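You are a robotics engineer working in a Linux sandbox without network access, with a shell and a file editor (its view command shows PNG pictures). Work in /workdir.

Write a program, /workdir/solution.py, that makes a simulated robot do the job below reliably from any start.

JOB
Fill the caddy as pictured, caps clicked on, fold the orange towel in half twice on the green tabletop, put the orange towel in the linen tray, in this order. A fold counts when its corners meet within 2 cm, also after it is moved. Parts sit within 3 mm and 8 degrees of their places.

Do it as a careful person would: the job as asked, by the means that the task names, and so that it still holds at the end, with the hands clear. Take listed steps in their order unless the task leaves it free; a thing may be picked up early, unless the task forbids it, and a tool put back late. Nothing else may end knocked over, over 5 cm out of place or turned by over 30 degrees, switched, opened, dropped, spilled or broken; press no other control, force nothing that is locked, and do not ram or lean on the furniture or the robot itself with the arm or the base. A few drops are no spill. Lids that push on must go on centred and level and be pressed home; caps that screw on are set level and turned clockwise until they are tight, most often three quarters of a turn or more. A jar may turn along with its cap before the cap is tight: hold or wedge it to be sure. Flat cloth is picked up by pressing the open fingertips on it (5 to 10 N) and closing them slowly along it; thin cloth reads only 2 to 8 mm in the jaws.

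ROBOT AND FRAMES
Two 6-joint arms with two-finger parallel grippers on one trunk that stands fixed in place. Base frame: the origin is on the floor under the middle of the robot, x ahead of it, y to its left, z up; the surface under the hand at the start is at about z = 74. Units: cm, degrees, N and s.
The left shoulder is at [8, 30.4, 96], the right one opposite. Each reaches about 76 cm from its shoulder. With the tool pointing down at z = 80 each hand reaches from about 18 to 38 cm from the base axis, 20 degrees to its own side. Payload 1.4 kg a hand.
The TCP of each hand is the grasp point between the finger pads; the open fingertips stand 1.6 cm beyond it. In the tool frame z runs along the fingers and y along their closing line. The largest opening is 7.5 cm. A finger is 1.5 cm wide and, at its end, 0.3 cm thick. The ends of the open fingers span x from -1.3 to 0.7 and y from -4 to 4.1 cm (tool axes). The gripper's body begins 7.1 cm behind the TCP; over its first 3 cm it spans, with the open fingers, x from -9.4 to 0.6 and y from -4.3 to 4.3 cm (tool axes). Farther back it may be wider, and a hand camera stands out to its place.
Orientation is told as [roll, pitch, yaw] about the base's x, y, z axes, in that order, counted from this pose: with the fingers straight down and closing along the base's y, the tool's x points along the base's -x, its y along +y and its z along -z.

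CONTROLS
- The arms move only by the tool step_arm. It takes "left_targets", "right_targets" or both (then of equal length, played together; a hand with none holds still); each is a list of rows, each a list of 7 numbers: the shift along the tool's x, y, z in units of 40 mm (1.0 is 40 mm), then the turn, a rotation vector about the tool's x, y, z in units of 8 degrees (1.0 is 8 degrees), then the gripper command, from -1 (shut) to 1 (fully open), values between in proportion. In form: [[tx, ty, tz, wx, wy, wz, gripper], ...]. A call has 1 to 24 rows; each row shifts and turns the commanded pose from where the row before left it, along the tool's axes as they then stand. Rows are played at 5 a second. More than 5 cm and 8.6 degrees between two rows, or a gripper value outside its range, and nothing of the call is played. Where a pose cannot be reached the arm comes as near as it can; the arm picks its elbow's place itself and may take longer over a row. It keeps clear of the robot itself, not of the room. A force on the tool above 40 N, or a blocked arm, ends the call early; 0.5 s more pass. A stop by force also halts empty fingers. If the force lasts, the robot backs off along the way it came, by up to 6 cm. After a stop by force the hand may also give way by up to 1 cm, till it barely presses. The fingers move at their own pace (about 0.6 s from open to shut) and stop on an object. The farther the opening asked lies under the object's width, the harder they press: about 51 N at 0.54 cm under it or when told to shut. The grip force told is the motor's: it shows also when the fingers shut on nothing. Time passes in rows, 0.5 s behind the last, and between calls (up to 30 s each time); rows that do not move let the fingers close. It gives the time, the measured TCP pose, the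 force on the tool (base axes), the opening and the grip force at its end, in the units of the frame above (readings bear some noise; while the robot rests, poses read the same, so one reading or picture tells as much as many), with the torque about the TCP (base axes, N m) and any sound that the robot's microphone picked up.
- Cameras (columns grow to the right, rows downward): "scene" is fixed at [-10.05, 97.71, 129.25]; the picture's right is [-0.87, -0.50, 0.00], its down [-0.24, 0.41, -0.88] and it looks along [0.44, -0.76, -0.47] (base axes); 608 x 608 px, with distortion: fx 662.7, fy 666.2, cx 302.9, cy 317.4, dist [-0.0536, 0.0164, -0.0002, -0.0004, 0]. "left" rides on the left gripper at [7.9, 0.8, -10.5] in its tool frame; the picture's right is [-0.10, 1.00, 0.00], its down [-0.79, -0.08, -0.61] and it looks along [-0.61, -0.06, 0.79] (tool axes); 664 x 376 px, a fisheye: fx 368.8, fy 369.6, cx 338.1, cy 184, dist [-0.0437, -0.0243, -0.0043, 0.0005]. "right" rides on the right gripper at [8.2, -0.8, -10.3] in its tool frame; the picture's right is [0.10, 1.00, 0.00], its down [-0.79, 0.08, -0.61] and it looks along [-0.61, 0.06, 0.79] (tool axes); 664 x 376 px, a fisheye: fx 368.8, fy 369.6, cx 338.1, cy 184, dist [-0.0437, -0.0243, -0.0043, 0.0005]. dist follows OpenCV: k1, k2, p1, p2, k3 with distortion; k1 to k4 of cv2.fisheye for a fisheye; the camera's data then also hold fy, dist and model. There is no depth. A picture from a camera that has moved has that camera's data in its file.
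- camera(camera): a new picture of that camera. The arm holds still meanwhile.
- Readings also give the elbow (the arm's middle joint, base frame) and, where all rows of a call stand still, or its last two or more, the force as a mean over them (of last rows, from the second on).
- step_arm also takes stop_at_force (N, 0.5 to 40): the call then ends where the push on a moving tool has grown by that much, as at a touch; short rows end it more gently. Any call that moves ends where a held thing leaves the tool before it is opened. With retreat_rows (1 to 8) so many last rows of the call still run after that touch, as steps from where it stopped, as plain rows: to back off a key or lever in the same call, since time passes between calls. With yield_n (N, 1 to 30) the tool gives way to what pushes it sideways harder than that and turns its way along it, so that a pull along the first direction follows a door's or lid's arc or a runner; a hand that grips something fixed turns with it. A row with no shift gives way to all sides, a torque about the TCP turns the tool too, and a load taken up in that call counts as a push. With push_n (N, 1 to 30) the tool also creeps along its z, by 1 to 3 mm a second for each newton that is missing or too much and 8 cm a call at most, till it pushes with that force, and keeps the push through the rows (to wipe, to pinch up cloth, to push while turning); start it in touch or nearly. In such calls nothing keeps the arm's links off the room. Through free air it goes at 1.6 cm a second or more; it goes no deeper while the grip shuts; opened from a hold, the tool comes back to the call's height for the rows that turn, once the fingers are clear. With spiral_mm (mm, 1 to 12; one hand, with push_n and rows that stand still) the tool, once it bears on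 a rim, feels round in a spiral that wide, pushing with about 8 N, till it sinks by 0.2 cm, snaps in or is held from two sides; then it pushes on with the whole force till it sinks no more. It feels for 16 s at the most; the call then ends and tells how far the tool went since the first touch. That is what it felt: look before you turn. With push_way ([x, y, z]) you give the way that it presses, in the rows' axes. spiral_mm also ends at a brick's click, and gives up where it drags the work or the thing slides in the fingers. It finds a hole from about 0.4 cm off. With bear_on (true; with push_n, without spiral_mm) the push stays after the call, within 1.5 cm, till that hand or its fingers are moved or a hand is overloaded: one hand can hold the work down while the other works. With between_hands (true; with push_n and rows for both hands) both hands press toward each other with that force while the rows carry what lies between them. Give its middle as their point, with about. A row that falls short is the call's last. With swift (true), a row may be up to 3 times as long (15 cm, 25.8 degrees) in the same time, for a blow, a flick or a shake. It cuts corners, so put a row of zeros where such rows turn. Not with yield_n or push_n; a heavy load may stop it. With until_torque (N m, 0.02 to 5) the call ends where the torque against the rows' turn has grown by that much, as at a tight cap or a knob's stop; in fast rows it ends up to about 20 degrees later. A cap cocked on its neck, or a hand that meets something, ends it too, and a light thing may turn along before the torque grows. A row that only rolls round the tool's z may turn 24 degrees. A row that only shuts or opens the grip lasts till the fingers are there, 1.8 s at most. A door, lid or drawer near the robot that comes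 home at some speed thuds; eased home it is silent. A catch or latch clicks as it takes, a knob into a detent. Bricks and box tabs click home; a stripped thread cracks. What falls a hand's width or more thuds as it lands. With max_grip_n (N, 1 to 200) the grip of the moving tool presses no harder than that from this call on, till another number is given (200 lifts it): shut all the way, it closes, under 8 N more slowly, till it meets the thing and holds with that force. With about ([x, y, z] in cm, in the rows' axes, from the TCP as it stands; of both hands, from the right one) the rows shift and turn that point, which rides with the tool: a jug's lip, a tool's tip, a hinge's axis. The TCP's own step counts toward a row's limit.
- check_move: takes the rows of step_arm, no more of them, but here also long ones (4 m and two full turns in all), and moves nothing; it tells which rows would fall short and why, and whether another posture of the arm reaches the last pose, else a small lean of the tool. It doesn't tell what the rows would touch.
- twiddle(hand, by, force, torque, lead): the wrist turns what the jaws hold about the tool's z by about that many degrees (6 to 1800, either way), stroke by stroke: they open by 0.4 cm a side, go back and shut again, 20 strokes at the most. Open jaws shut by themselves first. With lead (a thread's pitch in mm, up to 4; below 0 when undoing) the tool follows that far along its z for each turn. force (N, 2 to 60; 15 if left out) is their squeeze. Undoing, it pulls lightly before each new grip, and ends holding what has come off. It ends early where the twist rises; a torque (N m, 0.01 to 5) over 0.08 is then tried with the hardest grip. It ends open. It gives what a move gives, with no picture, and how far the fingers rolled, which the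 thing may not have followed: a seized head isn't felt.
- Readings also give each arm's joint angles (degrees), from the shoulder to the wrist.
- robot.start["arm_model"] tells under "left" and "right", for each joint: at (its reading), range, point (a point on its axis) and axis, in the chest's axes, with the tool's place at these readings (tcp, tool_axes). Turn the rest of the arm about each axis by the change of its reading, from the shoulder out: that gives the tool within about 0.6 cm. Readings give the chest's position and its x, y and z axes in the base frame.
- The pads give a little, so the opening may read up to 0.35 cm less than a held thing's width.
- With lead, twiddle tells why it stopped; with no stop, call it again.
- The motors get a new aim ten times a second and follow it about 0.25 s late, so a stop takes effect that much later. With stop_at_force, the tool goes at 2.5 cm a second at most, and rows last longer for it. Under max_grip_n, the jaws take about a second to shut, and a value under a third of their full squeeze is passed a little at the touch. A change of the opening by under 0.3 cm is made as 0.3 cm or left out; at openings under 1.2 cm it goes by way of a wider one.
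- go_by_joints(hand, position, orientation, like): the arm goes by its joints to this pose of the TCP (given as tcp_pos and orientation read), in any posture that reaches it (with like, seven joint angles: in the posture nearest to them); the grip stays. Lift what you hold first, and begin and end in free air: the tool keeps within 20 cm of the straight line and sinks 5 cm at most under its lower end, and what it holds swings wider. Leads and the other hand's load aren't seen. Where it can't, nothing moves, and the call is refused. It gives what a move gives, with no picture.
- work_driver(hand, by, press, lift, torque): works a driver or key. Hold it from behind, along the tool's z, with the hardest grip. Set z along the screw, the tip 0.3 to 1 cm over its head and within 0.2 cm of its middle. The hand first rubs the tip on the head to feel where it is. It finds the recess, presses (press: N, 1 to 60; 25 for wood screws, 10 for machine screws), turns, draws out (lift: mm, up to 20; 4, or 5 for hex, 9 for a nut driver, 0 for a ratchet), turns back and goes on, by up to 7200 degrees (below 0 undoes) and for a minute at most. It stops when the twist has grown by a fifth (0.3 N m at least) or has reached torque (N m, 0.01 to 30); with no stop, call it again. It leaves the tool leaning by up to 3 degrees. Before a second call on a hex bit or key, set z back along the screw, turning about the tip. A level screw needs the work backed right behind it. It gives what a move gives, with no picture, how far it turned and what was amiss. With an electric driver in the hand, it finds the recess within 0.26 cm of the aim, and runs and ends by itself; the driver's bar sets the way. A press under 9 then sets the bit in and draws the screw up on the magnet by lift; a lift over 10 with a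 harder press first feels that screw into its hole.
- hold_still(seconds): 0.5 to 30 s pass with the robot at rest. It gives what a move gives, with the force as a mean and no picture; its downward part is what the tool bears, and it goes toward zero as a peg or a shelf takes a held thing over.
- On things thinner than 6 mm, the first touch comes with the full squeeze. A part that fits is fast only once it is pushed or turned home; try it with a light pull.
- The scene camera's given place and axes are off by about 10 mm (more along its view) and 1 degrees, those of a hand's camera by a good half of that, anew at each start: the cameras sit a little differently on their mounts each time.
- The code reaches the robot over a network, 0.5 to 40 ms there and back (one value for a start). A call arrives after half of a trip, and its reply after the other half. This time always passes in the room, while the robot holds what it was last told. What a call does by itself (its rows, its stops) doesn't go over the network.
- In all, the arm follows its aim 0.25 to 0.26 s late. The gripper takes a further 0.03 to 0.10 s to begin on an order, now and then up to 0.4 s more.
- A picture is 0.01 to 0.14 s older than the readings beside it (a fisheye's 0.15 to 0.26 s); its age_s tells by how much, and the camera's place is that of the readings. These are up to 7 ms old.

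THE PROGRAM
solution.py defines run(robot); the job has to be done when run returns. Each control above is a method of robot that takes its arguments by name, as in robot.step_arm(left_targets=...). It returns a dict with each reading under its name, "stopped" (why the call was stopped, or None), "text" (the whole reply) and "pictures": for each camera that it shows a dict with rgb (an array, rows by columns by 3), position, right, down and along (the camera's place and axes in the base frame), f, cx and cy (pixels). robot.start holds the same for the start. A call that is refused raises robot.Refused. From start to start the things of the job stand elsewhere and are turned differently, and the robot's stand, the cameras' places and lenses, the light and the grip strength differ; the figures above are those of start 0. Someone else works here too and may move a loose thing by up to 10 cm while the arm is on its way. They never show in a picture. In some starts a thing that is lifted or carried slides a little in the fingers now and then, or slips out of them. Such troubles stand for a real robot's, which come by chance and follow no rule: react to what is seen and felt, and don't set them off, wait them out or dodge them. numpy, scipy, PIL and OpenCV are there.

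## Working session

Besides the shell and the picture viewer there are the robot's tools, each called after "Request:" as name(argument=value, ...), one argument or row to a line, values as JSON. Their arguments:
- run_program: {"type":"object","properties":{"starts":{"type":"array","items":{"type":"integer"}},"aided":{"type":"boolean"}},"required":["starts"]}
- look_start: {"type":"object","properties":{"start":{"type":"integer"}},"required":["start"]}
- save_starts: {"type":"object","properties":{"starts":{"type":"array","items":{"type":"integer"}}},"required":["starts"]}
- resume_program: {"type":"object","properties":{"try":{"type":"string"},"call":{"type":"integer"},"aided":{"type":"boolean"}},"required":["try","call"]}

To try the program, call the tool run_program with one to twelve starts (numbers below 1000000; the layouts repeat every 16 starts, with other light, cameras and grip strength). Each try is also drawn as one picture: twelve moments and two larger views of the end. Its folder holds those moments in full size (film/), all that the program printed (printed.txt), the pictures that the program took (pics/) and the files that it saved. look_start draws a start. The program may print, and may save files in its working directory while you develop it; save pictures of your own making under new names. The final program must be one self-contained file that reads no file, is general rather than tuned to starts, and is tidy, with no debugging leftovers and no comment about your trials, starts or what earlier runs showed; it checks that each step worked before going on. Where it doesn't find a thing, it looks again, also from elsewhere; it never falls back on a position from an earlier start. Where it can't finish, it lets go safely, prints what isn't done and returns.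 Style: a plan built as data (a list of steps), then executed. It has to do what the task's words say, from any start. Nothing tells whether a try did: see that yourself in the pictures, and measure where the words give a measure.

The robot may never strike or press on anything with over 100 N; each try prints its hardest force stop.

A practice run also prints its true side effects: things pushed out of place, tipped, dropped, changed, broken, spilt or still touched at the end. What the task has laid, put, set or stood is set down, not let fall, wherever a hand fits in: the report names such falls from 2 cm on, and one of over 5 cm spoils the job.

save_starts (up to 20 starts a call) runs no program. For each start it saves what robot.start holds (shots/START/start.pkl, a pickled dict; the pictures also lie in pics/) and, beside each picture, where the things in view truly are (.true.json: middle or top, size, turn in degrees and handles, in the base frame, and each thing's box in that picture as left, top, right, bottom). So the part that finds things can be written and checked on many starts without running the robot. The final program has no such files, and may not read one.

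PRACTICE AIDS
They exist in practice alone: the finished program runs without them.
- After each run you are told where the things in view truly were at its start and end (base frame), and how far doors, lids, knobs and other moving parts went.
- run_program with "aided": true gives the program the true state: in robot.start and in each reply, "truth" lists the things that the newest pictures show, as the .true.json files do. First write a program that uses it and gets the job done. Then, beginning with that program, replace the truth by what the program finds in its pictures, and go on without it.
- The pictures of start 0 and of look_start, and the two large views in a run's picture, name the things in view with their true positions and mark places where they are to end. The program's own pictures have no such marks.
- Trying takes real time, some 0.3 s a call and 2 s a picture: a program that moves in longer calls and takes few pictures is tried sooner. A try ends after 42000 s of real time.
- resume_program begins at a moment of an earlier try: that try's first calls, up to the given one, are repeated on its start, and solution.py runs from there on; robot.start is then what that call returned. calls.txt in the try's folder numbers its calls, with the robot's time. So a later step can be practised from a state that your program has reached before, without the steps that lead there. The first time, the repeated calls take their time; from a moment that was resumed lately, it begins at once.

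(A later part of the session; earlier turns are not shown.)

```bash
cd /workdir && cat src/80_towel.py
```

```text
# ---------------------------------------------------------------- folding the towel

LENGTH, BREADTH = 49.5, 30.0

# How far inside the edge a corner and a folded end are pinched, and how far they reach beyond the fingers when let go.
CORNER_DEPTH, CORNER_INSET, CORNER_FLAP = 3.8, 1.5, 3.8
END_DEPTH, END_FLAP = 5.3, 4.2

# The hands' ways, as distances and heights: over the folding bench, and short of the last place in the tray.
DOWN_AND_BACK = [(17, 26.8), (7, 22.8), (-1, 16.5), (-3, 12.5), (1, 10), (6, 7)]
INTO_TRAY = [(20.3, 21.7), (12.5, 19.7), (7.5, 16), (3.5, 10), (0.8, 5), (0, 2.6)]

OVERVIEW = {"left": [(30, 22, 98, 0, -70), (42, 8, 96, -10, 0), (25, 2, 96, 0, -20), (22, 24, 98, 5, 0)],
            "right": [(32, -8, 96, -5, 50), (38, -2, 93, -12, 30), (28, -30, 100, 5, -20), (32, -45, 95, 10, 0),
                      (24, -18, 98, 5, 20), (44, -24, 97, -15, 0), (30, -50, 100, 0, -35), (27, -42, 100, 8, 0)]}


class Folder:
    """Spreads the towel with both hands, folds it twice and lays it in the tray."""

    def __init__(self, rig, scene):
        self.rig, self.scene, self.hands = rig, scene, Hands(rig, scene)
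        self.arms = self.left, self.right = rig.arms
        self.spreading = self.folding = self.middle = self.spine = None
        self.span, self.taken = 0.0, {arm: None for arm in self.arms}

    # ---- looking

    def survey(self):
        """Find the tray, the towel and the room to work in."""
        scene, seen = self.scene, []
        for arm in self.arms:
            for count, place in enumerate(OVERVIEW[arm.name]):
                if (count < 6 or not scene.tray.found) and arm.reaches(station(*place)):
                    self.rig.travel(arm, station(*place), 93.0, WIDEST)
                    view = scene.look(arm)
                    seen.append(Silhouette(view))
                    scene.update(view.copy())
            self.hands.stand_by(arm)
        self.middle, room = Footprint(seen).middle, scene.room(scene.things["coin holder"])
        self.spreading, self.folding = (find_bench(self.rig, room, patch) for patch in (SPREADING, FOLDING))
        note("benches", [(T[:2, 3], round(bearing(T[:3, 0])), round(room(apply(T, covered(p))).min(), 1)) for T, p in ((self.spreading, SPREADING), (self.folding, FOLDING))], self.middle, scene.tray.spot)

    def needed(self):
        """Points of the table that the towel will pass over."""
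        heap = self.middle + 9 * np.array([heading(way) for way in range(0, 360, 30)])
        return np.vstack([heap, apply(self.spreading, covered(SPREADING)), apply(self.folding, covered(FOLDING))])

    def view(self, arm, point, yaw, height=CRUISE):
        self.rig.travel(arm, vantage(self.scene, arm, level(point), height, 0, yaw), min(height, CRUISE), WIDEST)
        return Silhouette(self.scene.look(arm))

    def footprint(self):
        """Look at the towel from several sides."""
        seen = []
        for arm, yaws in ((self.right, (10, 75)), (self.left, (-65,))):
            self.hands.stand_by(self.hands.other(arm))
            for yaw in yaws:
                seen.append(self.view(arm, self.middle, yaw, 94.0))
                self.middle = Footprint(seen).middle
        self.hands.stand_by(self.left)
        return Footprint(seen)

    def corner_near(self, arm, point, within, flaw=0.75, fits=lambda corner: True):
        """The plainest corner that a hand's camera shows near a point, or None."""
        corners = Silhouette(self.scene.look(arm)).corners()
        note("corners", arm.name, point[:2], [(c.point[:2].round(1).tolist(), round(c.angle), round(float(c.flaw), 2), round(bearing(inward(c)))) for c in corners if c.flaw < 1.5 and norm(c.point - level(point)) < within + 4])
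        corners = [c for c in corners if c.flaw < flaw and norm(c.point - level(point)) < within and fits(c)]
        return min(corners, key=lambda c: c.flaw + 0.3 * norm(c.point - level(point)) / within, default=None)

    def find_folded(self, arm, length):
        """The frame of the folded towel, with x towards its open side. It has to be a rectangle of some length."""
        self.hands.stand_by(self.hands.other(arm))
        seen = []
        for yaw in (0, -35 * arm.side, 25 * arm.side):
            seen.append(self.view(arm, self.middle - 3 * heading(yaw), yaw, 89 + length / 5))
            middle, along, size, filled = Footprint(seen).rectangle()
            note("rectangle", middle, along, size, filled)
            self.middle = middle
            if abs(size[0] - length - 0.5) < 3.5 and abs(size[1] - BREADTH / 2 - 1.5) < 3.5 and filled > 0.8:
                return on_table(*middle[:2], wrap(bearing(along) + 90, 180))
        raise Undone("the towel does not lie folded")

    # ---- holding

    def corner_pinch(self, arm, corner):
        """The pinch that takes a corner over the edge that runs towards the other hand."""
        along = corner.edges[0 if arm is self.left else 1]
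        into = arm.side * cross(UP, along)
        point = corner.point + CORNER_DEPTH * into + CORNER_INSET * along
        return self.hands.plan(arm, point, -into, CORNER_DEPTH + 1.2, [bearing(along)], 0)

    def take_corner(self, arm, corner):
        """Pinch up a corner after a close look at it. Returns whether the hand has it."""
        pinch = self.corner_pinch(arm, corner)
        if pinch is not None:
            self.hands.hover(arm, pinch, 2.5)
            corner = self.corner_near(arm, corner.point, 3.0, 0.9)
            pinch = corner and self.corner_pinch(arm, corner)
        self.taken[arm] = corner if pinch is not None and self.hands.pinch(arm, pinch) else None
        return self.taken[arm] is not None

    def take_end(self, arm, footprint, way):
        """Pinch the towel up where it reaches farthest some way. Returns the pinch."""
        self.taken[arm], room, failures = None, self.scene.room(), 0
        for end in footprint.ends_towards(way):
            out, depth = footprint.outward(end), (4.5, 6.0)[failures % 2]
            pinch = room(end[None])[0] > 1.5 and self.hands.plan(arm, end - depth * out, out, depth + 1.2, pitch=-5)
            if pinch and failures < 3:
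                self.hands.hover(arm, pinch, 5.0)
                if Silhouette(self.scene.look(arm)).covers(pinch.point[None])[0] == 0:
                    raise Trouble("the towel has been moved")
                if self.hands.pinch(arm, pinch):
                    return pinch
                failures += 1
        raise Trouble(f"the {arm.name} hand gets no hold of the towel")

    def held(self, bench, ahead, height, slack=0.0):
        """Both hands' poses with the towel between them, over a bench."""
        poses = {}
        for arm in self.arms:
            tip = apply(bench, (ahead, arm.side * (self.span - slack) / 2, height))
            yaw = bearing(bench[:3, 0]) - (90 * arm.side if self.taken[arm] else 0)
            poses[arm] = hand_at(tip, within_twist(arm, tip, yaw))
        return poses

    def carry(self, stages, step=2.5, **options):
        self.hands.steer({arm: [stage[arm] for stage in stages] for arm in stages[0]}, step, **options)
        if not all(map(self.hands.holds, stages[0])):
            raise Trouble("the towel has left the fingers")

    def between_hands(self):
        return norm(tip_of(self.left) - tip_of(self.right))

    def stretch(self):
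        """Lift the towel and draw the hands apart until it holds them back."""
        self.span = max(self.between_hands(), 24.0)
        self.carry([{arm: shifted(arm.pose(), 10 * UP) for arm in self.arms}, self.held(self.spreading, 2, 34)])
        while self.span - self.between_hands() < 1.2 and self.span < 60:
            self.span += 2.5
            self.carry([self.held(self.spreading, 2, 34)], rest=1)
        note("span", self.span, self.between_hands())
        self.span = self.between_hands() + 0.5

    def recover(self):
        """Leave the hands empty and high. What they hold is lowered onto the table first."""
        for arm in self.arms:
            if arm.adrift:
                self.rig.rise(arm, arm.pose()[2, 3] + 3)
        holding = [arm for arm in self.arms if self.hands.holds(arm)]
        try:
            if len(holding) == 1:
                self.hands.stand_by(self.hands.other(holding[0]))
            if any(tip_of(arm)[2] > TABLE_Z + 5 for arm in holding):
                self.span, height = min(self.between_hands(), 30.0), tip_of(holding[0])[2] - TABLE_Z
                stages = self.held(self.spreading, -2, max(height, 15)), self.held(self.spreading, 12, 4)
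                self.hands.steer({arm: [stage[arm] for stage in stages] for arm in holding})
        finally:
            self.rig.set_jaws(self.arms, 5.0, rest=3)
            for arm in self.arms:
                self.rig.rise(arm, CRUISE)

    # ---- spreading

    def lay_out(self, hang):
        """Draw the hanging towel down onto the table, so that its free corners trail and lie flat."""
        bench, narrower = self.spreading, max(1.5, self.span - 40)
        self.carry([self.held(bench, -12, hang + 4, 1.5)], rest=6)
        shot("hang")
        self.carry([self.held(bench, -12, hang + 2, 1.5), self.held(bench, 6, hang - 4, 1.5),
                    self.held(bench, 15, hang - 12, 1 + narrower / 3), self.held(bench, 15, 4, narrower)], 2.0, rest=1)
        shot("laid")

    def regrip(self, arm):
        """Take the corner that trails on a hand's side or, if it is not plain, the end there."""
        bench = self.spreading
        expected = apply(bench, (0, arm.side * 20, 0))
        self.rig.travel(arm, vantage(self.scene, arm, expected, 88.0, 0, -30 * arm.side), 88.0, WIDEST)
        corner = self.corner_near(arm, expected, 13.0, fits=lambda c: inward(c) @ bench[:3, 0] > 0.2)
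        if corner is None or not self.take_corner(arm, corner):
            footprint = Footprint([self.view(arm, expected, -30 * arm.side)])
            self.take_end(arm, footprint, bench[:3, :3] @ unit(vec(-1, 0.8 * arm.side, 0)))

    def has_long_edge(self):
        """Whether the hands hold one layer each, taken at the two ends of a long edge that lay flat."""
        left, right = self.taken[self.left], self.taken[self.right]
        if left is None or right is None or max(arm.width for arm in self.arms) > 0.58:
            return False
        edge = right.point - left.point
        straight = min(left.edges[0] @ unit(edge), -right.edges[1] @ unit(edge)) > 0.9
        return straight and abs(norm(edge) - LENGTH) < 2.5 and abs(self.span + 1.7 - LENGTH) < 2.5

    def spread(self):
        """Get the two corners of a long edge into the hands.

        Held by its ends, the towel hangs over a diagonal, and its other corners trail when it is laid out.
        When one hand has changed over to the trailing corner on its side, the hands have a long edge.
        From then on both change over, until they have taken an edge that lay flat.
        """
        footprint = self.footprint()
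        left_end, right_end = sorted(footprint.ends(), key=lambda end: -end[1])
        way = unit(unit(left_end - right_end) + vec(0, 0.3, 0))
        pinch = self.take_end(self.right, footprint, -way)
        self.carry([{self.right: hand_at(level(left_end + (8, -24, 0), 84.0), pinch.yaw)}])
        self.take_end(self.left, footprint, way)
        self.middle, turns = apply(self.spreading, (8, 0, 0)), itertools.cycle(self.arms)
        for count in range(7):
            self.stretch()
            if self.has_long_edge():
                return
            diagonal = count == 0 or self.span > LENGTH + 1.5
            self.lay_out(22.0 if diagonal else 25.0)
            changing = [next(turns)] if diagonal else self.arms
            self.rig.set_jaws(changing, WIDEST, rest=3)
            self.hands.steer({arm: [shifted(arm.pose(), 11 * UP)] for arm in changing})
            for arm in changing:
                self.regrip(arm)
        raise Trouble("the towel will not spread")

    # ---- the first fold

    def over(self, corners, short, height):
        """The pinches that hold the long edge taut, some way short of two corners on the table."""
        middle, along = sum(corners.values()) / 2, unit(corners[self.left] - corners[self.right])
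        out, pinches = cross(along, UP), {}
        for arm in self.arms:
            point = middle - short * out + arm.side * self.span / 2 * along + height * UP
            pinches[arm] = Pinch(point, out, 6.0, within_twist(arm, point, bearing(-arm.side * along)), 0, 0)
        return pinches

    def carry_to(self, pinches, step):
        self.carry([{arm: Hands.pinching(pinch, 0.0) for arm, pinch in pinches.items()}], step, rest=2)

    def find_corners(self, expected, within):
        corners = {arm: self.corner_near(arm, expected[arm], within, 0.95) for arm in self.arms}
        if None in corners.values() or abs(norm(corners[self.left].point - corners[self.right].point) - LENGTH) > 2.5:
            return None
        return {arm: corner.point for arm, corner in corners.items()}

    def lay_lower_half(self):
        """Lay the lower half of the hanging towel on the table, towards the robot. Returns its two corners."""
        bench = self.folding
        for sink in (0.0, 0.8, -0.8):
            self.carry([self.held(bench, 17, BREADTH)], hinged=True, rest=6)
            shot("hang")
            self.carry([self.held(bench, ahead, height - sink) for ahead, height in DOWN_AND_BACK], 1.5, hinged=True, rest=2)
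            shot("back")
            corners = self.find_corners({arm: apply(bench, (BREADTH / 2, arm.side * LENGTH / 2, 0)) for arm in self.arms}, 6.0)
            if corners:
                return corners
            self.carry([self.held(bench, 6, 20)], hinged=True)
        raise Undone("the towel's corners do not lie flat")

    def fold_lengthwise(self):
        """Bring the held edge onto the other long edge."""
        if not all(map(self.hands.holds, self.arms)):
            raise Undone("the towel is not in the hands")
        self.middle = apply(self.folding, (BREADTH / 4, 0, 0))
        corners = self.lay_lower_half()
        self.carry_to(self.over(corners, CORNER_FLAP + 2, 3.5), 1.0)
        pinches = self.over(self.find_corners(corners, 2.0) or corners, CORNER_FLAP, 1.8)
        self.carry_to(pinches, 0.7)
        [self.scene.look(arm) for arm in self.arms]; tell("there")
        self.hands.let_go(pinches)
        shot("folded")

    # ---- the second fold

    def yaw_at(self, end):
        """The way to the open side of the folded towel, from the frame of an end."""
        return bearing(end[:3, 1] * (end[:3, 1] @ self.folding[:3, 0]))

    def astride(self, end, out, height, yaw=None):
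        """The hand over the middle line of the folded towel, closing along it."""
        return hand_at(apply(end, (out, 0, height)), self.yaw_at(end) if yaw is None else yaw)

    def find_end(self, arm, end, within, layers=2):
        """Where an end of the folded towel is. Its frame lies in its middle, with x pointing out of the cloth."""
        x, y, _ = apply(inverse(end), Silhouette(self.scene.look(arm), layers * CLOTH).border()).T
        side = np.sign(end[:3, 1] @ self.folding[:3, 0])
        across = x[(np.abs(x) < within) & (np.abs(y - 1.5 * side) < 4.5)]
        beside = y[(np.abs(x + 4) < 2.5) & (np.abs(y - side * BREADTH / 4) < within)]
        note("end", arm.name, end[:2, 3], len(across), len(beside), [np.percentile(v, (10, 50, 90)) for v in (across, beside) if len(v)])
        if min(len(across), len(beside)) < 8:
            return None
        return end @ pose((np.median(across), np.median(beside) - side * BREADTH / 4, 0))

    def take_middle_of(self, arm, end, layers):
        """Look at an end of the folded towel and pinch it up. Returns where it was."""
        self.rig.travel(arm, leant_out(arm, self.astride(end, -2.5, 9)), 86.0, WIDEST)
        end = self.find_end(arm, end, 3.5, layers)
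        if end is None:
            raise Trouble("the towel has been moved")
        pinches = (self.hands.plan(arm, apply(end, (-END_DEPTH, 0, 0)), end[:3, 0], opening, [self.yaw_at(end)], 0, layers)
                   for opening in (WIDEST, 7.0, 6.5, 6.1))
        pinch = next(filter(None, pinches), None)
        if pinch is None:
            raise Undone(f"the {arm.name} hand has no room beside the towel")
        self.hands.steer({arm: [shifted(Hands.pinching(pinch, pinch.opening), 3.5 * UP)]}, opening=pinch.opening, rest=1)
        if not self.hands.pinch(arm, pinch):
            raise Trouble("the fingers missed the towel")
        return end

    def fold_across(self):
        """Lay one end of the strip on the other, with the hand that has the shorter way."""
        arm = self.left if self.middle[1] > 0.5 else self.right
        strip = self.find_folded(arm, LENGTH)
        end, goal = (strip @ pose((0, way * LENGTH / 2, 0), turn_z(90 * way)) for way in (arm.side, -arm.side))
        end = self.take_middle_of(arm, end, 2)
        self.carry([{arm: self.astride(end, *stage)} for stage in ((-11, 9), (-21, 14), (-31, 13))], 1.2, rest=2)
        for within, short, height in ((4.0, 11, 8.5), (1.5, END_FLAP, 3.2)):
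            seen = self.find_end(arm, goal, within)
            goal = goal if seen is None else seen
            self.carry([{arm: self.astride(goal, -short, height)}], 1.1, rest=2)
        self.hands.let_go({arm: Pinch(apply(goal, (-END_FLAP, 0, 3.0)), goal[:3, 0], 6.5, self.yaw_at(goal), 0, 0)})
        self.middle, self.spine = apply(goal, (-LENGTH / 4, 0, 0)), arm.side
        shot("across")
        self.rig.rise(arm, 86.0)

    # ---- into the tray

    def find_tray(self):
        arm, tray = self.right, self.scene.tray
        for turn in (0, 40, -40):
            middle = tray.pose()[:3, 3] if tray.found else vec(46, -45, TABLE_Z)
            self.rig.travel(arm, vantage(self.scene, arm, middle, 94.0, -10, facing(arm, middle) + turn), 93.0, WIDEST)
            if self.scene.find(self.scene.look(arm), tray, 14.0):
                return on_table(*tray.spot[:2], wrap(tray.spot[2], 180))
        raise Trouble("the tray is not to be found")

    def put_in_tray(self):
        """Lift the towel by its spine and draw it down into the tray, corners first, so that its layers close up."""
        arm = self.right
        spine = self.find_folded(arm, LENGTH / 2) @ pose((0, self.spine * LENGTH / 4, 0), turn_z(90 * self.spine))
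        tray = self.find_tray()
        spine = self.take_middle_of(arm, spine, 3.4)
        tell("spine")
        self.carry([{arm: self.astride(spine, *stage)} for stage in ((-7, 8), (-12, 16), (-18, 23), (-19, 29))], 1.5, hinged=True)
        yaw = bearing(tray[:3, 0]) - 90
        goal = tray @ pose((self.spine * 7.7, 0, 0.4), turn_z(90 * self.spine - 90))
        self.carry([{arm: self.astride(goal, -INTO_TRAY[0][0], 29, yaw)}], 1.5, hinged=True, rest=6)
        shot("over")
        self.carry([{arm: self.astride(goal, -short, height, yaw)} for short, height in INTO_TRAY], 1.2, hinged=True)
        self.hands.let_go({arm: Pinch(apply(goal, (0, 0, 2.0)), goal[:3, 0], 5.5, yaw, 0, 2)})
        shot("in tray")
        self.middle = tray[:3, 3]
        lying = apply(inverse(tray), Footprint([self.view(arm, self.middle, yaw + 40, 94.0)]).points)
        note("lying", lying.min(axis=0), lying.max(axis=0))
        if (np.abs(lying[:, :2]) < (16.5, 11.5)).all(axis=1).mean() < 0.95:
            raise Trouble("the towel hangs over the tray's rim")
```

```bash
cd /workdir && cat src/10_geometry.py src/20_arm.py
```

```text
import copy
import functools
import itertools
import math
from collections import namedtuple

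import cv2
import numpy as np
from scipy import ndimage
from scipy.optimize import lsq_linear
from scipy.spatial import ConvexHull
from scipy.spatial.distance import cdist
from scipy.spatial.transform import Rotation

TABLE_Z = 74.0
UP = np.array([0.0, 0.0, 1.0])
HANDS = ("left", "right")
TOOL_DOWN = np.diag([-1.0, 1.0, -1.0])


class Trouble(Exception):
    """A step did not work out."""


class Stopped(Trouble):
    """The robot ended a move early."""


class Undone(Trouble):
    """The work that a step builds on has to be done again."""


# ---------------------------------------------------------------- geometry

def vec(*values):
    return np.array(values, float)


def unit(v):
    return v / np.maximum(np.linalg.norm(v, axis=-1, keepdims=True), 1e-9)


def norm(v):
    return float(np.linalg.norm(v))


def cross(a, b):
    return a[..., [1, 2, 0]] * b[..., [2, 0, 1]] - a[..., [2, 0, 1]] * b[..., [1, 2, 0]]


def squared(R):
    return Rotation.from_matrix(R).as_matrix()


def rot(rotvec):
    return cv2.Rodrigues(np.asarray(rotvec, float))[0]


def rotvec(R):
    return Rotation.from_matrix(R).as_rotvec()


def wrap(angle, period=360.0):
    return (angle + period / 2) % period - period / 2


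def bearing(v):
    return math.degrees(math.atan2(v[1], v[0]))


def heading(degrees):
    return vec(math.cos(math.radians(degrees)), math.sin(math.radians(degrees)), 0.0)


def turn_z(degrees):
    return rot(UP * math.radians(degrees))


def tool_axes(roll=0.0, pitch=0.0, yaw=0.0):
    return Rotation.from_euler("xyz", [roll, pitch, yaw], degrees=True).as_matrix() @ TOOL_DOWN


def tool_angles(R):
    return Rotation.from_matrix(R @ TOOL_DOWN.T).as_euler("xyz", degrees=True)


def pose(position=(0, 0, 0), R=None):
    T = np.eye(4)
    T[:3, 3] = position
    if R is not None:
        T[:3, :3] = R
    return T


def inverse(T):
    return pose(-T[:3, :3].T @ T[:3, 3], T[:3, :3].T)


def apply(T, points):
    return np.asarray(points, float) @ T[:3, :3].T + T[:3, 3]


def shifted(T, shift):
    return pose(T[:3, 3] + shift, T[:3, :3])


def nudged(T, step):
    """T after a shift and a turn about its origin, both in the outer frame."""
    return pose(T[:3, 3] + step[:3], rot(step[3:]) @ T[:3, :3])


def difference(A, B):
    """The step that takes pose B to pose A."""
    return np.r_[A[:3, 3] - B[:3, 3], rotvec(A[:3, :3] @ B[:3, :3].T)]


def blend(A, B, share):
    return nudged(A, share * difference(B, A))


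def steps_between(A, B, step):
    gap = difference(B, A)
    return max(1, math.ceil(norm(gap[:3]) / step), math.ceil(math.degrees(norm(gap[3:])) / min(6.5, 3 * step)))


def lattice(x, y, z, spacing=1.2):
    axes = [np.linspace(low, high, 1 + math.ceil((high - low) / spacing)) for low, high in (x, y, z)]
    return np.stack(np.meshgrid(*axes), axis=-1).reshape(-1, 3)


def camera_pose(picture):
    return pose(picture["position"], squared(np.array([picture["right"], picture["down"], picture["along"]]).T))


def tilt_of(T):
    return math.degrees(math.acos(np.clip(T[2, 2], -1, 1)))



# ---------------------------------------------------------------- arms

WIDEST = 7.5
PAD = vec(-0.12, 0.0, 0.9)
HAND_BODY = np.vstack([lattice((-10, 1), (-4.3, 4.3), (-6.8, -6.8)), lattice((-10, 1), (-4.3, 4.3), (-9, -9), 2.2),
                       lattice((-7, -1), (-2.9, 2.9), (-20, -11), 3), lattice((7.8, 10.6), (-2, 2), (-13, -10.2), 1.5),
                       lattice((0, 8), (-1, 1), (-12.5, -12.5), 2), lattice((-8, 1), (-6.2, 6.2), (-7.1, -7.1), 3.1)])


def from_trunk(points):
    """How far points keep from the platform and the columns that the arms stand on."""
    x, y, z = points[:, 0], np.abs(points[:, 1]), points[:, 2]
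    platform = np.linalg.norm(np.maximum([x - 15.5, y - 45, z - 85], 0), axis=0)
    column = np.maximum(np.hypot(x - 7, y - 30.4) - 5.2, z - 104)
    return min(platform.min(), column.min())


class Kinematics:
    """One arm's joints as the robot describes them."""

    JOINTS = [0, 1, 3, 4, 5, 6]
    STRAIGHTEST = 19.0

    def __init__(self, model, chest):
        self.zero = np.array(model["at"])[self.JOINTS]
        self.limits = np.array(model["range"], float)[self.JOINTS]
        self.limits[2, 0] = self.STRAIGHTEST
        self.points = np.array(model["point"])[self.JOINTS] + chest
        self.axes = unit(np.array(model["axis"])[self.JOINTS])
        self.tool = pose(np.array(model["tcp"]) + chest, squared(np.array(model["tool_axes"]).T))

    def chain(self, q):
        """The tool's pose, and each joint's point and axis."""
        R, t = np.eye(3), np.zeros(3)
        points, axes = np.empty((6, 3)), np.empty((6, 3))
        for i in range(6):
            points[i], axes[i] = R @ self.points[i] + t, R @ self.axes[i]
            R = R @ rot(self.axes[i] * math.radians(q[i] - self.zero[i]))
            t = points[i] - R @ self.points[i]
        return pose(t, R) @ self.tool, points, axes

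    def forward(self, q):
        return self.chain(q)[0]

    def levers(self, q, point):
        """How a point riding with the tool moves, in cm for each radian of each joint."""
        T, points, axes = self.chain(q)
        return cross(axes, apply(T, point) - points).T

    def weight_torques(self, q):
        """Roughly what the arm's own weight puts on each joint, in N m."""
        T, points, axes = self.chain(q)
        middles = np.array([points[0], (points[1] + points[2]) / 2, (points[2] + points[3]) / 2,
                            (points[3] + points[4]) / 2, points[5], apply(T, (-4, 0, -9))])
        weights = np.triu(np.tile(vec(0, 12, 10, 4.5, 4, 7), (6, 1)))
        arms = weights @ middles - weights.sum(axis=1, keepdims=True) * points
        return np.einsum("ij,ij->i", cross(arms, -UP), axes) / 100

    def solve(self, T, near, margin=0.0):
        """Joint angles for a tool pose, or None where it is out of reach."""
        low, high = self.limits[:, 0] + margin, self.limits[:, 1] - margin
        low[2] += 2 * margin
        q = np.clip(np.array(near, float), low, high)
        for _ in range(30):
            now, points, axes = self.chain(q)
            miss = np.r_[T[:3, 3] - now[:3, 3], 20 * cv2.Rodrigues(T[:3, :3] @ now[:3, :3].T)[0].ravel()]
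            if norm(miss) < 0.004:
                return q
            J = np.vstack([cross(axes, now[:3, 3] - points).T, 20 * axes.T])
            step = np.degrees(np.linalg.solve(J.T @ J + 0.3 * np.eye(6), J.T @ miss))
            moved = np.clip(q + step * min(1.0, 30 / np.abs(step).max()), low, high)
            if np.abs(moved - q).max() < 1e-3 + 0.05 * min(np.abs(step).max(), 30):
                break
            q = moved
        return None


class Arm:
    """An arm's readings and commands, and how its true pose differs from them.

    errors holds the camera's slip on its mount (6), the joints' offsets (6), their flex under
    weight (3) and further offsets that hold only near the present posture (6).
    """

    ERRORS = np.r_[np.zeros(12), 0.04, 0.06, 0.45, np.zeros(6)]
    SPREADS = vec(0.6, 0.5, 0.6, 0.6, 0.6, 0.6, 0.7, 1.2, 1.2, 2.2, 2.2, 2.2, 0.06, 0.1, 0.25,
                  0.15, 0.15, 0.2, 0.4, 0.4, 0.4)
    SLACK = vec(0.14, 0.08, 0.05, 0, 0.03, 0)
    STIFFNESS = vec(80, 80, 80, 10.5, 10.5, 10.5)
    WORTH_TURNING = vec(0.5, 1.3, 0.9, 0.5, 0.12, 1.5)

    def __init__(self, name, start):
        self.name, self.side = name, 1 if name == "left" else -1
        self.kin = Kinematics(start["arm_model"][name], vec(*start["chest position"]))
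        self.errors = self.ERRORS.copy()
        self.lag = np.outer([-1, 0, 1], [0.2, 0.8, 0.55, 0.45, 0.3, 0.35])
        self.read(start)
        self.mount = inverse(self.kin.forward(self.q)) @ camera_pose(start["pictures"][name])
        self.opening, self.travelled, self.adrift = WIDEST, 0.0, True
        self.restart(self.q)

    def restart(self, aim):
        self.aim, self.goal = aim.copy(), aim.copy()
        self.way, self.lead, self.push = np.zeros(6, int), np.zeros(6), np.zeros(3)

    def read(self, reply):
        coarse = np.array(reply[f"{self.name}_joint angles"])[Kinematics.JOINTS]
        told = pose(reply[f"{self.name}_tcp_pos"], tool_axes(*reply[f"{self.name}_orientation"]))
        fine = self.kin.solve(told, coarse, -5)
        self.q = coarse if fine is None else fine
        self.width, self.force = reply[f"{self.name}_width"], vec(*reply[f"{self.name}_force"])

    def bend(self, q, errors):
        return errors[6:12] + errors[15:] + np.r_[0, errors[12:15], errors[14], 0] * self.kin.weight_torques(q)

    def pose_at(self, q, errors=None):
        return self.kin.forward(q + self.bend(q, self.errors if errors is None else errors))

    def pose(self, errors=None):
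        """Where the tool truly is."""
        return self.pose_at(self.here, errors)

    @property
    def here(self):
        return self.q - self.SLACK * self.way

    def camera(self, errors=None):
        errors = self.errors if errors is None else errors
        return self.pose(errors) @ nudged(np.eye(4), np.r_[errors[:3], np.radians(errors[3:6])]) @ self.mount

    def joints_for(self, T, near=None, margin=0.0):
        """The readings at which the tool is truly at T, or None."""
        if near is None:
            turn = bearing(T[:3, 3] - self.kin.points[0])
            lean = math.atan2(T[:3, 2] @ heading(turn), -T[2, 2])
            yaw = bearing(-rot(lean * cross(UP, heading(turn))) @ T[:3, 0])
            near = vec(-self.side * turn, 20, 85, 70 - math.degrees(lean), 90, self.side * wrap(yaw - turn))
        true = self.kin.solve(T, near, -5)
        if true is None:
            return None
        q = true - self.bend(true - self.bend(true, self.errors), self.errors)
        inside = (q >= self.kin.limits[:, 0] + margin).all() and (q <= self.kin.limits[:, 1] - margin).all()
        return q if inside and q[2] >= Kinematics.STRAIGHTEST + 4 * margin else None

    def reaches(self, *poses, margin=2.5):
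        for T in poses:
            q = self.joints_for(T, margin=margin)
            if q is None or from_trunk(apply(self.kin.forward(q), HAND_BODY)) < 0.5:
                return False
        return True

    def along(self, poses, start=None):
        """Joint angles for a run of poses."""
        path = [self.here if start is None else start]
        for T in poses:
            path.append(self.joints_for(T, path[-1], -1.0))
            if path[-1] is None:
                raise Trouble(f"the {self.name} hand cannot reach {T[:3, 3].round(1)}")
        return path[1:]

    def line(self, T, step=3.0, start=None):
        """A straight path to T, from here or from the end of another path."""
        first = self.pose() if start is None else self.pose_at(start)
        count = steps_between(first, T, step)
        return self.along([blend(first, T, (i + 1) / count) for i in range(count)], start)

    def swing(self, T, start=None):
        """A path to T on which all joints turn evenly."""
        start = self.here if start is None else start
        end = self.joints_for(T)
        if end is None:
            raise Trouble(f"the {self.name} hand cannot reach {T[:3, 3].round(1)}")
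        count = max(steps_between(self.pose_at(start), T, 3.6), math.ceil(np.abs(end - start).max() / 9))
        return [start + (end - start) * (i + 1) / count for i in range(count)]

    def creep(self, T, point, step):
        """A short path that brings a point of the tool to its place at T.

        A joint that turns back jumps, so none does for a small gain: the tool leans a little instead.
        """
        start, goal = self.here, self.along([T])[0]
        need = goal - start
        held = (need * self.way < 0) & (np.abs(need) < self.WORTH_TURNING)
        low, high = np.where(held & (self.way > 0), -1e-4, -60.0), np.where(held & (self.way < 0), 1e-4, 60.0)
        _, _, axes = self.kin.chain(goal)
        J = np.vstack([self.kin.levers(goal, point) * [[1], [1], [0.6]], 3.0 * axes.T])
        change = lsq_linear(J, J @ need, (low, high)).x
        change[(change * self.way < 0) & (np.abs(change) < 0.12)] = 0
        count = steps_between(self.pose(), T, step)
        return [start + change * (i + 1) / count for i in range(count)]

    def aims(self, path, push):
        """Where to aim the joints along a path: ahead by their friction, and by their spring for a push."""
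        aims, before, aim = [], self.here, self.aim
        for q, pushing in zip(path, np.linspace(self.push, push, len(path) + 1)[1:]):
            moving = np.abs(q - before) > 0.025
            way = np.where(moving, np.sign(q - before), self.way).astype(int)
            self.lead = np.where(way == self.way, self.lead, self.lag[way + 1, range(6)])
            spring = np.degrees(pushing @ self.kin.levers(q, PAD) / 100 / self.STIFFNESS)
            wanted = q + self.SLACK * way + self.lead + spring
            aim = wanted if pushing.any() or self.push.any() else np.where(moving, wanted, aim)
            aims.append(np.clip(aim, self.kin.limits[:, 0] + 0.3, self.kin.limits[:, 1] - 0.3))
            self.way, self.push, self.goal, before = way, pushing, q, np.where(moving, q, before)
        return aims

    def astray(self):
        """Whether the tool stands far from where it was sent."""
        gap = difference(self.kin.forward(self.goal), self.kin.forward(self.q))
        return norm(gap[:3]) > 4.0 or math.degrees(norm(gap[3:])) > 14

    def rows_needed(self, old, new):
        for parts in itertools.count(1):
            poses = [self.kin.forward(q) for q in np.linspace(old, new, parts + 1)]
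            gaps = [difference(b, a) for a, b in zip(poses, poses[1:])]
            if all(norm(gap[:3]) < 4.6 and math.degrees(norm(gap[3:])) < 8.0 for gap in gaps):
                return parts

    def row(self, aim, opening):
        step = difference(inverse(self.kin.forward(self.aim)) @ self.kin.forward(aim), np.eye(4))
        self.aim, self.opening = aim, opening
        return np.r_[step[:3] / 4, np.degrees(step[3:]) / 8, np.clip(2 * opening / WIDEST - 1, -1, 1)].tolist()

    def learn_lag(self, moved):
        """Note how far each joint has stayed behind its aim."""
        seen, usual = self.aim - self.q, self.lag[self.way + 1, range(6)]
        self.lead = np.clip(seen, usual - 0.9, usual + 0.9)
        for joint in np.flatnonzero((np.abs(moved) > 1.5) & (self.way != 0)):
            self.lag[self.way[joint] + 1, joint] += 0.12 * (self.lead[joint] - usual[joint])


class Rig:
    """Moves the robot."""

    def __init__(self, robot):
        self.robot, self.heard = robot, ""
        self.arms = self.left, self.right = [Arm(name, robot.start) for name in HANDS]

    def take(self, reply):
        self.heard += str(reply.get("heard") or "")
        for arm in self.arms:
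            before = arm.q
            arm.read(reply)
            arm.travelled += norm(arm.q - before)

    def settle(self, arm):
        """In free air, give an arm whose aim is unknown a known one again, about where it stands."""
        for shift in ((0, 0, 0), (0, 0, 2), (-3, 0, 0), (2, 0, -1)):
            T = shifted(arm.kin.forward(arm.q), shift)
            aim = arm.kin.solve(T, arm.q, 0.3)
            if aim is None or not arm.adrift:
                continue
            try:
                reply = self.robot.go_by_joints(hand=arm.name, position=T[:3, 3].tolist(),
                                                orientation=tool_angles(T[:3, :3]).tolist(),
                                                like=np.insert(aim, 2, 0.0).tolist())
            except self.robot.Refused as refusal:
                note("refused", refusal)
                continue
            self.take(reply)
            arm.adrift = bool(reply["stopped"])
            arm.restart(arm.q if arm.adrift else aim)

    def send(self, rows, **options):
        """Play each arm's rows. After an early stop the arms are aimed at where they stand."""
        count = len(next(iter(rows.values())))
        for first in range(0, count, 24):
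            reply = self.robot.step_arm(**{f"{arm.name}_targets": rows[arm][first:first + 24] for arm in rows}, **options)
            self.take(reply)
            astray = "out of reach" in reply["text"] or (first + 24 >= count and any(arm.astray() for arm in rows))
            if astray:
                note("ASTRAY", [line for line in reply["text"].splitlines() if "reach" in line], [arm.aim - arm.q for arm in rows])
            if reply["stopped"] or astray:
                for arm in rows:
                    arm.restart(arm.q)
                    arm.adrift = True
                raise Stopped(reply["stopped"] or "the arm did not follow")

    def play(self, paths, opening=None, push=(0, 0, 0), rest=0, **options):
        """Run the arms along their paths, while the jaws go to an opening and the push grows to a force."""
        count = max(len(path) for path in paths.values())
        began = {arm: arm.q for arm in paths}
        plans = {}
        for arm, path in paths.items():
            aims = arm.aims(list(path) + [path[-1]] * (count - len(path)), vec(*push))
            openings = np.linspace(arm.opening, arm.opening if opening is None else opening, count + 1)[1:]
            plans[arm] = list(zip(aims, openings))
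        rows = {arm: [] for arm in paths}
        for i in range(count + rest):
            steps = {arm: (arm.aim, *plan[min(i, count - 1)]) for arm, plan in plans.items()}
            parts = max(arm.rows_needed(old, aim) for arm, (old, aim, _) in steps.items())
            for arm, (old, aim, width) in steps.items():
                rows[arm] += [arm.row(old + (aim - old) * (k + 1) / parts, width) for k in range(parts)]
        self.send(rows, **options)
        for arm in paths:
            if not arm.push.any():
                arm.learn_lag(arm.q - began[arm])

    def move(self, arm, T, step=3.0, **options):
        self.play({arm: arm.line(T, step)}, **options)

    def set_jaws(self, arms, opening, rows=1, rest=1, **options):
        """Open or shut the jaws with the aims left as they are."""
        widths = {arm: [*np.linspace(arm.opening, opening, rows + 1)[1:], *[opening] * rest] for arm in arms}
        self.send({arm: [arm.row(arm.aim, width) for width in widths[arm]] for arm in arms}, **options)

    def creep(self, arm, T, point=PAD, step=0.4, **options):
        self.play({arm: arm.creep(T, point, step)}, **options)

    def trim(self, arm, T, point=PAD, within=0.1, tries=2):
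        """Work off what friction has left of the way to T."""
        for _ in range(tries):
            if norm((apply(T, point) - apply(arm.pose(), point)) * (1, 1, 0.4)) > within:
                self.creep(arm, T, point)

    def rise(self, arm, level):
        """Lift the hand to a level, straight up at first."""
        now = arm.pose()
        if now[2, 3] < level - 0.5:
            path = arm.line(self.raised(arm, now, min(level, now[2, 3] + 5)), 2.0)
            self.play({arm: path + arm.line(self.raised(arm, now, level), 3.0, path[-1])})
        self.settle(arm)

    def travel(self, arm, T, level=90.0, opening=None, rest=2):
        """Go to T with the TCP no lower than the level on the way across."""
        if arm.adrift:
            self.rise(arm, level)
        now, path = arm.pose(), []
        if now[2, 3] < level - 0.5:
            path = arm.line(self.raised(arm, now, level))
        over = self.raised(arm, T, level)
        path += arm.swing(over, path[-1] if path else None)
        if over[2, 3] > T[2, 3]:
            path += arm.line(T, 2.5, path[-1])
        self.play({arm: path}, opening, rest=rest)

    @staticmethod
    def raised(arm, T, level):
        """A pose that the arm reaches straight above T, drawn in and leant if need be."""
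        high = shifted(T, max(0.0, level - T[2, 3]) * UP)
        outward = unit((T[:3, 3] - arm.kin.points[0]) * (1, 1, 0))
        for lean in range(0, 40, 4):
            leant = nudged(high, np.r_[0, 0, 0, math.radians(lean) * cross(outward, UP)])
            if arm.reaches(leant, margin=2.0):
                return leant
        return high
```

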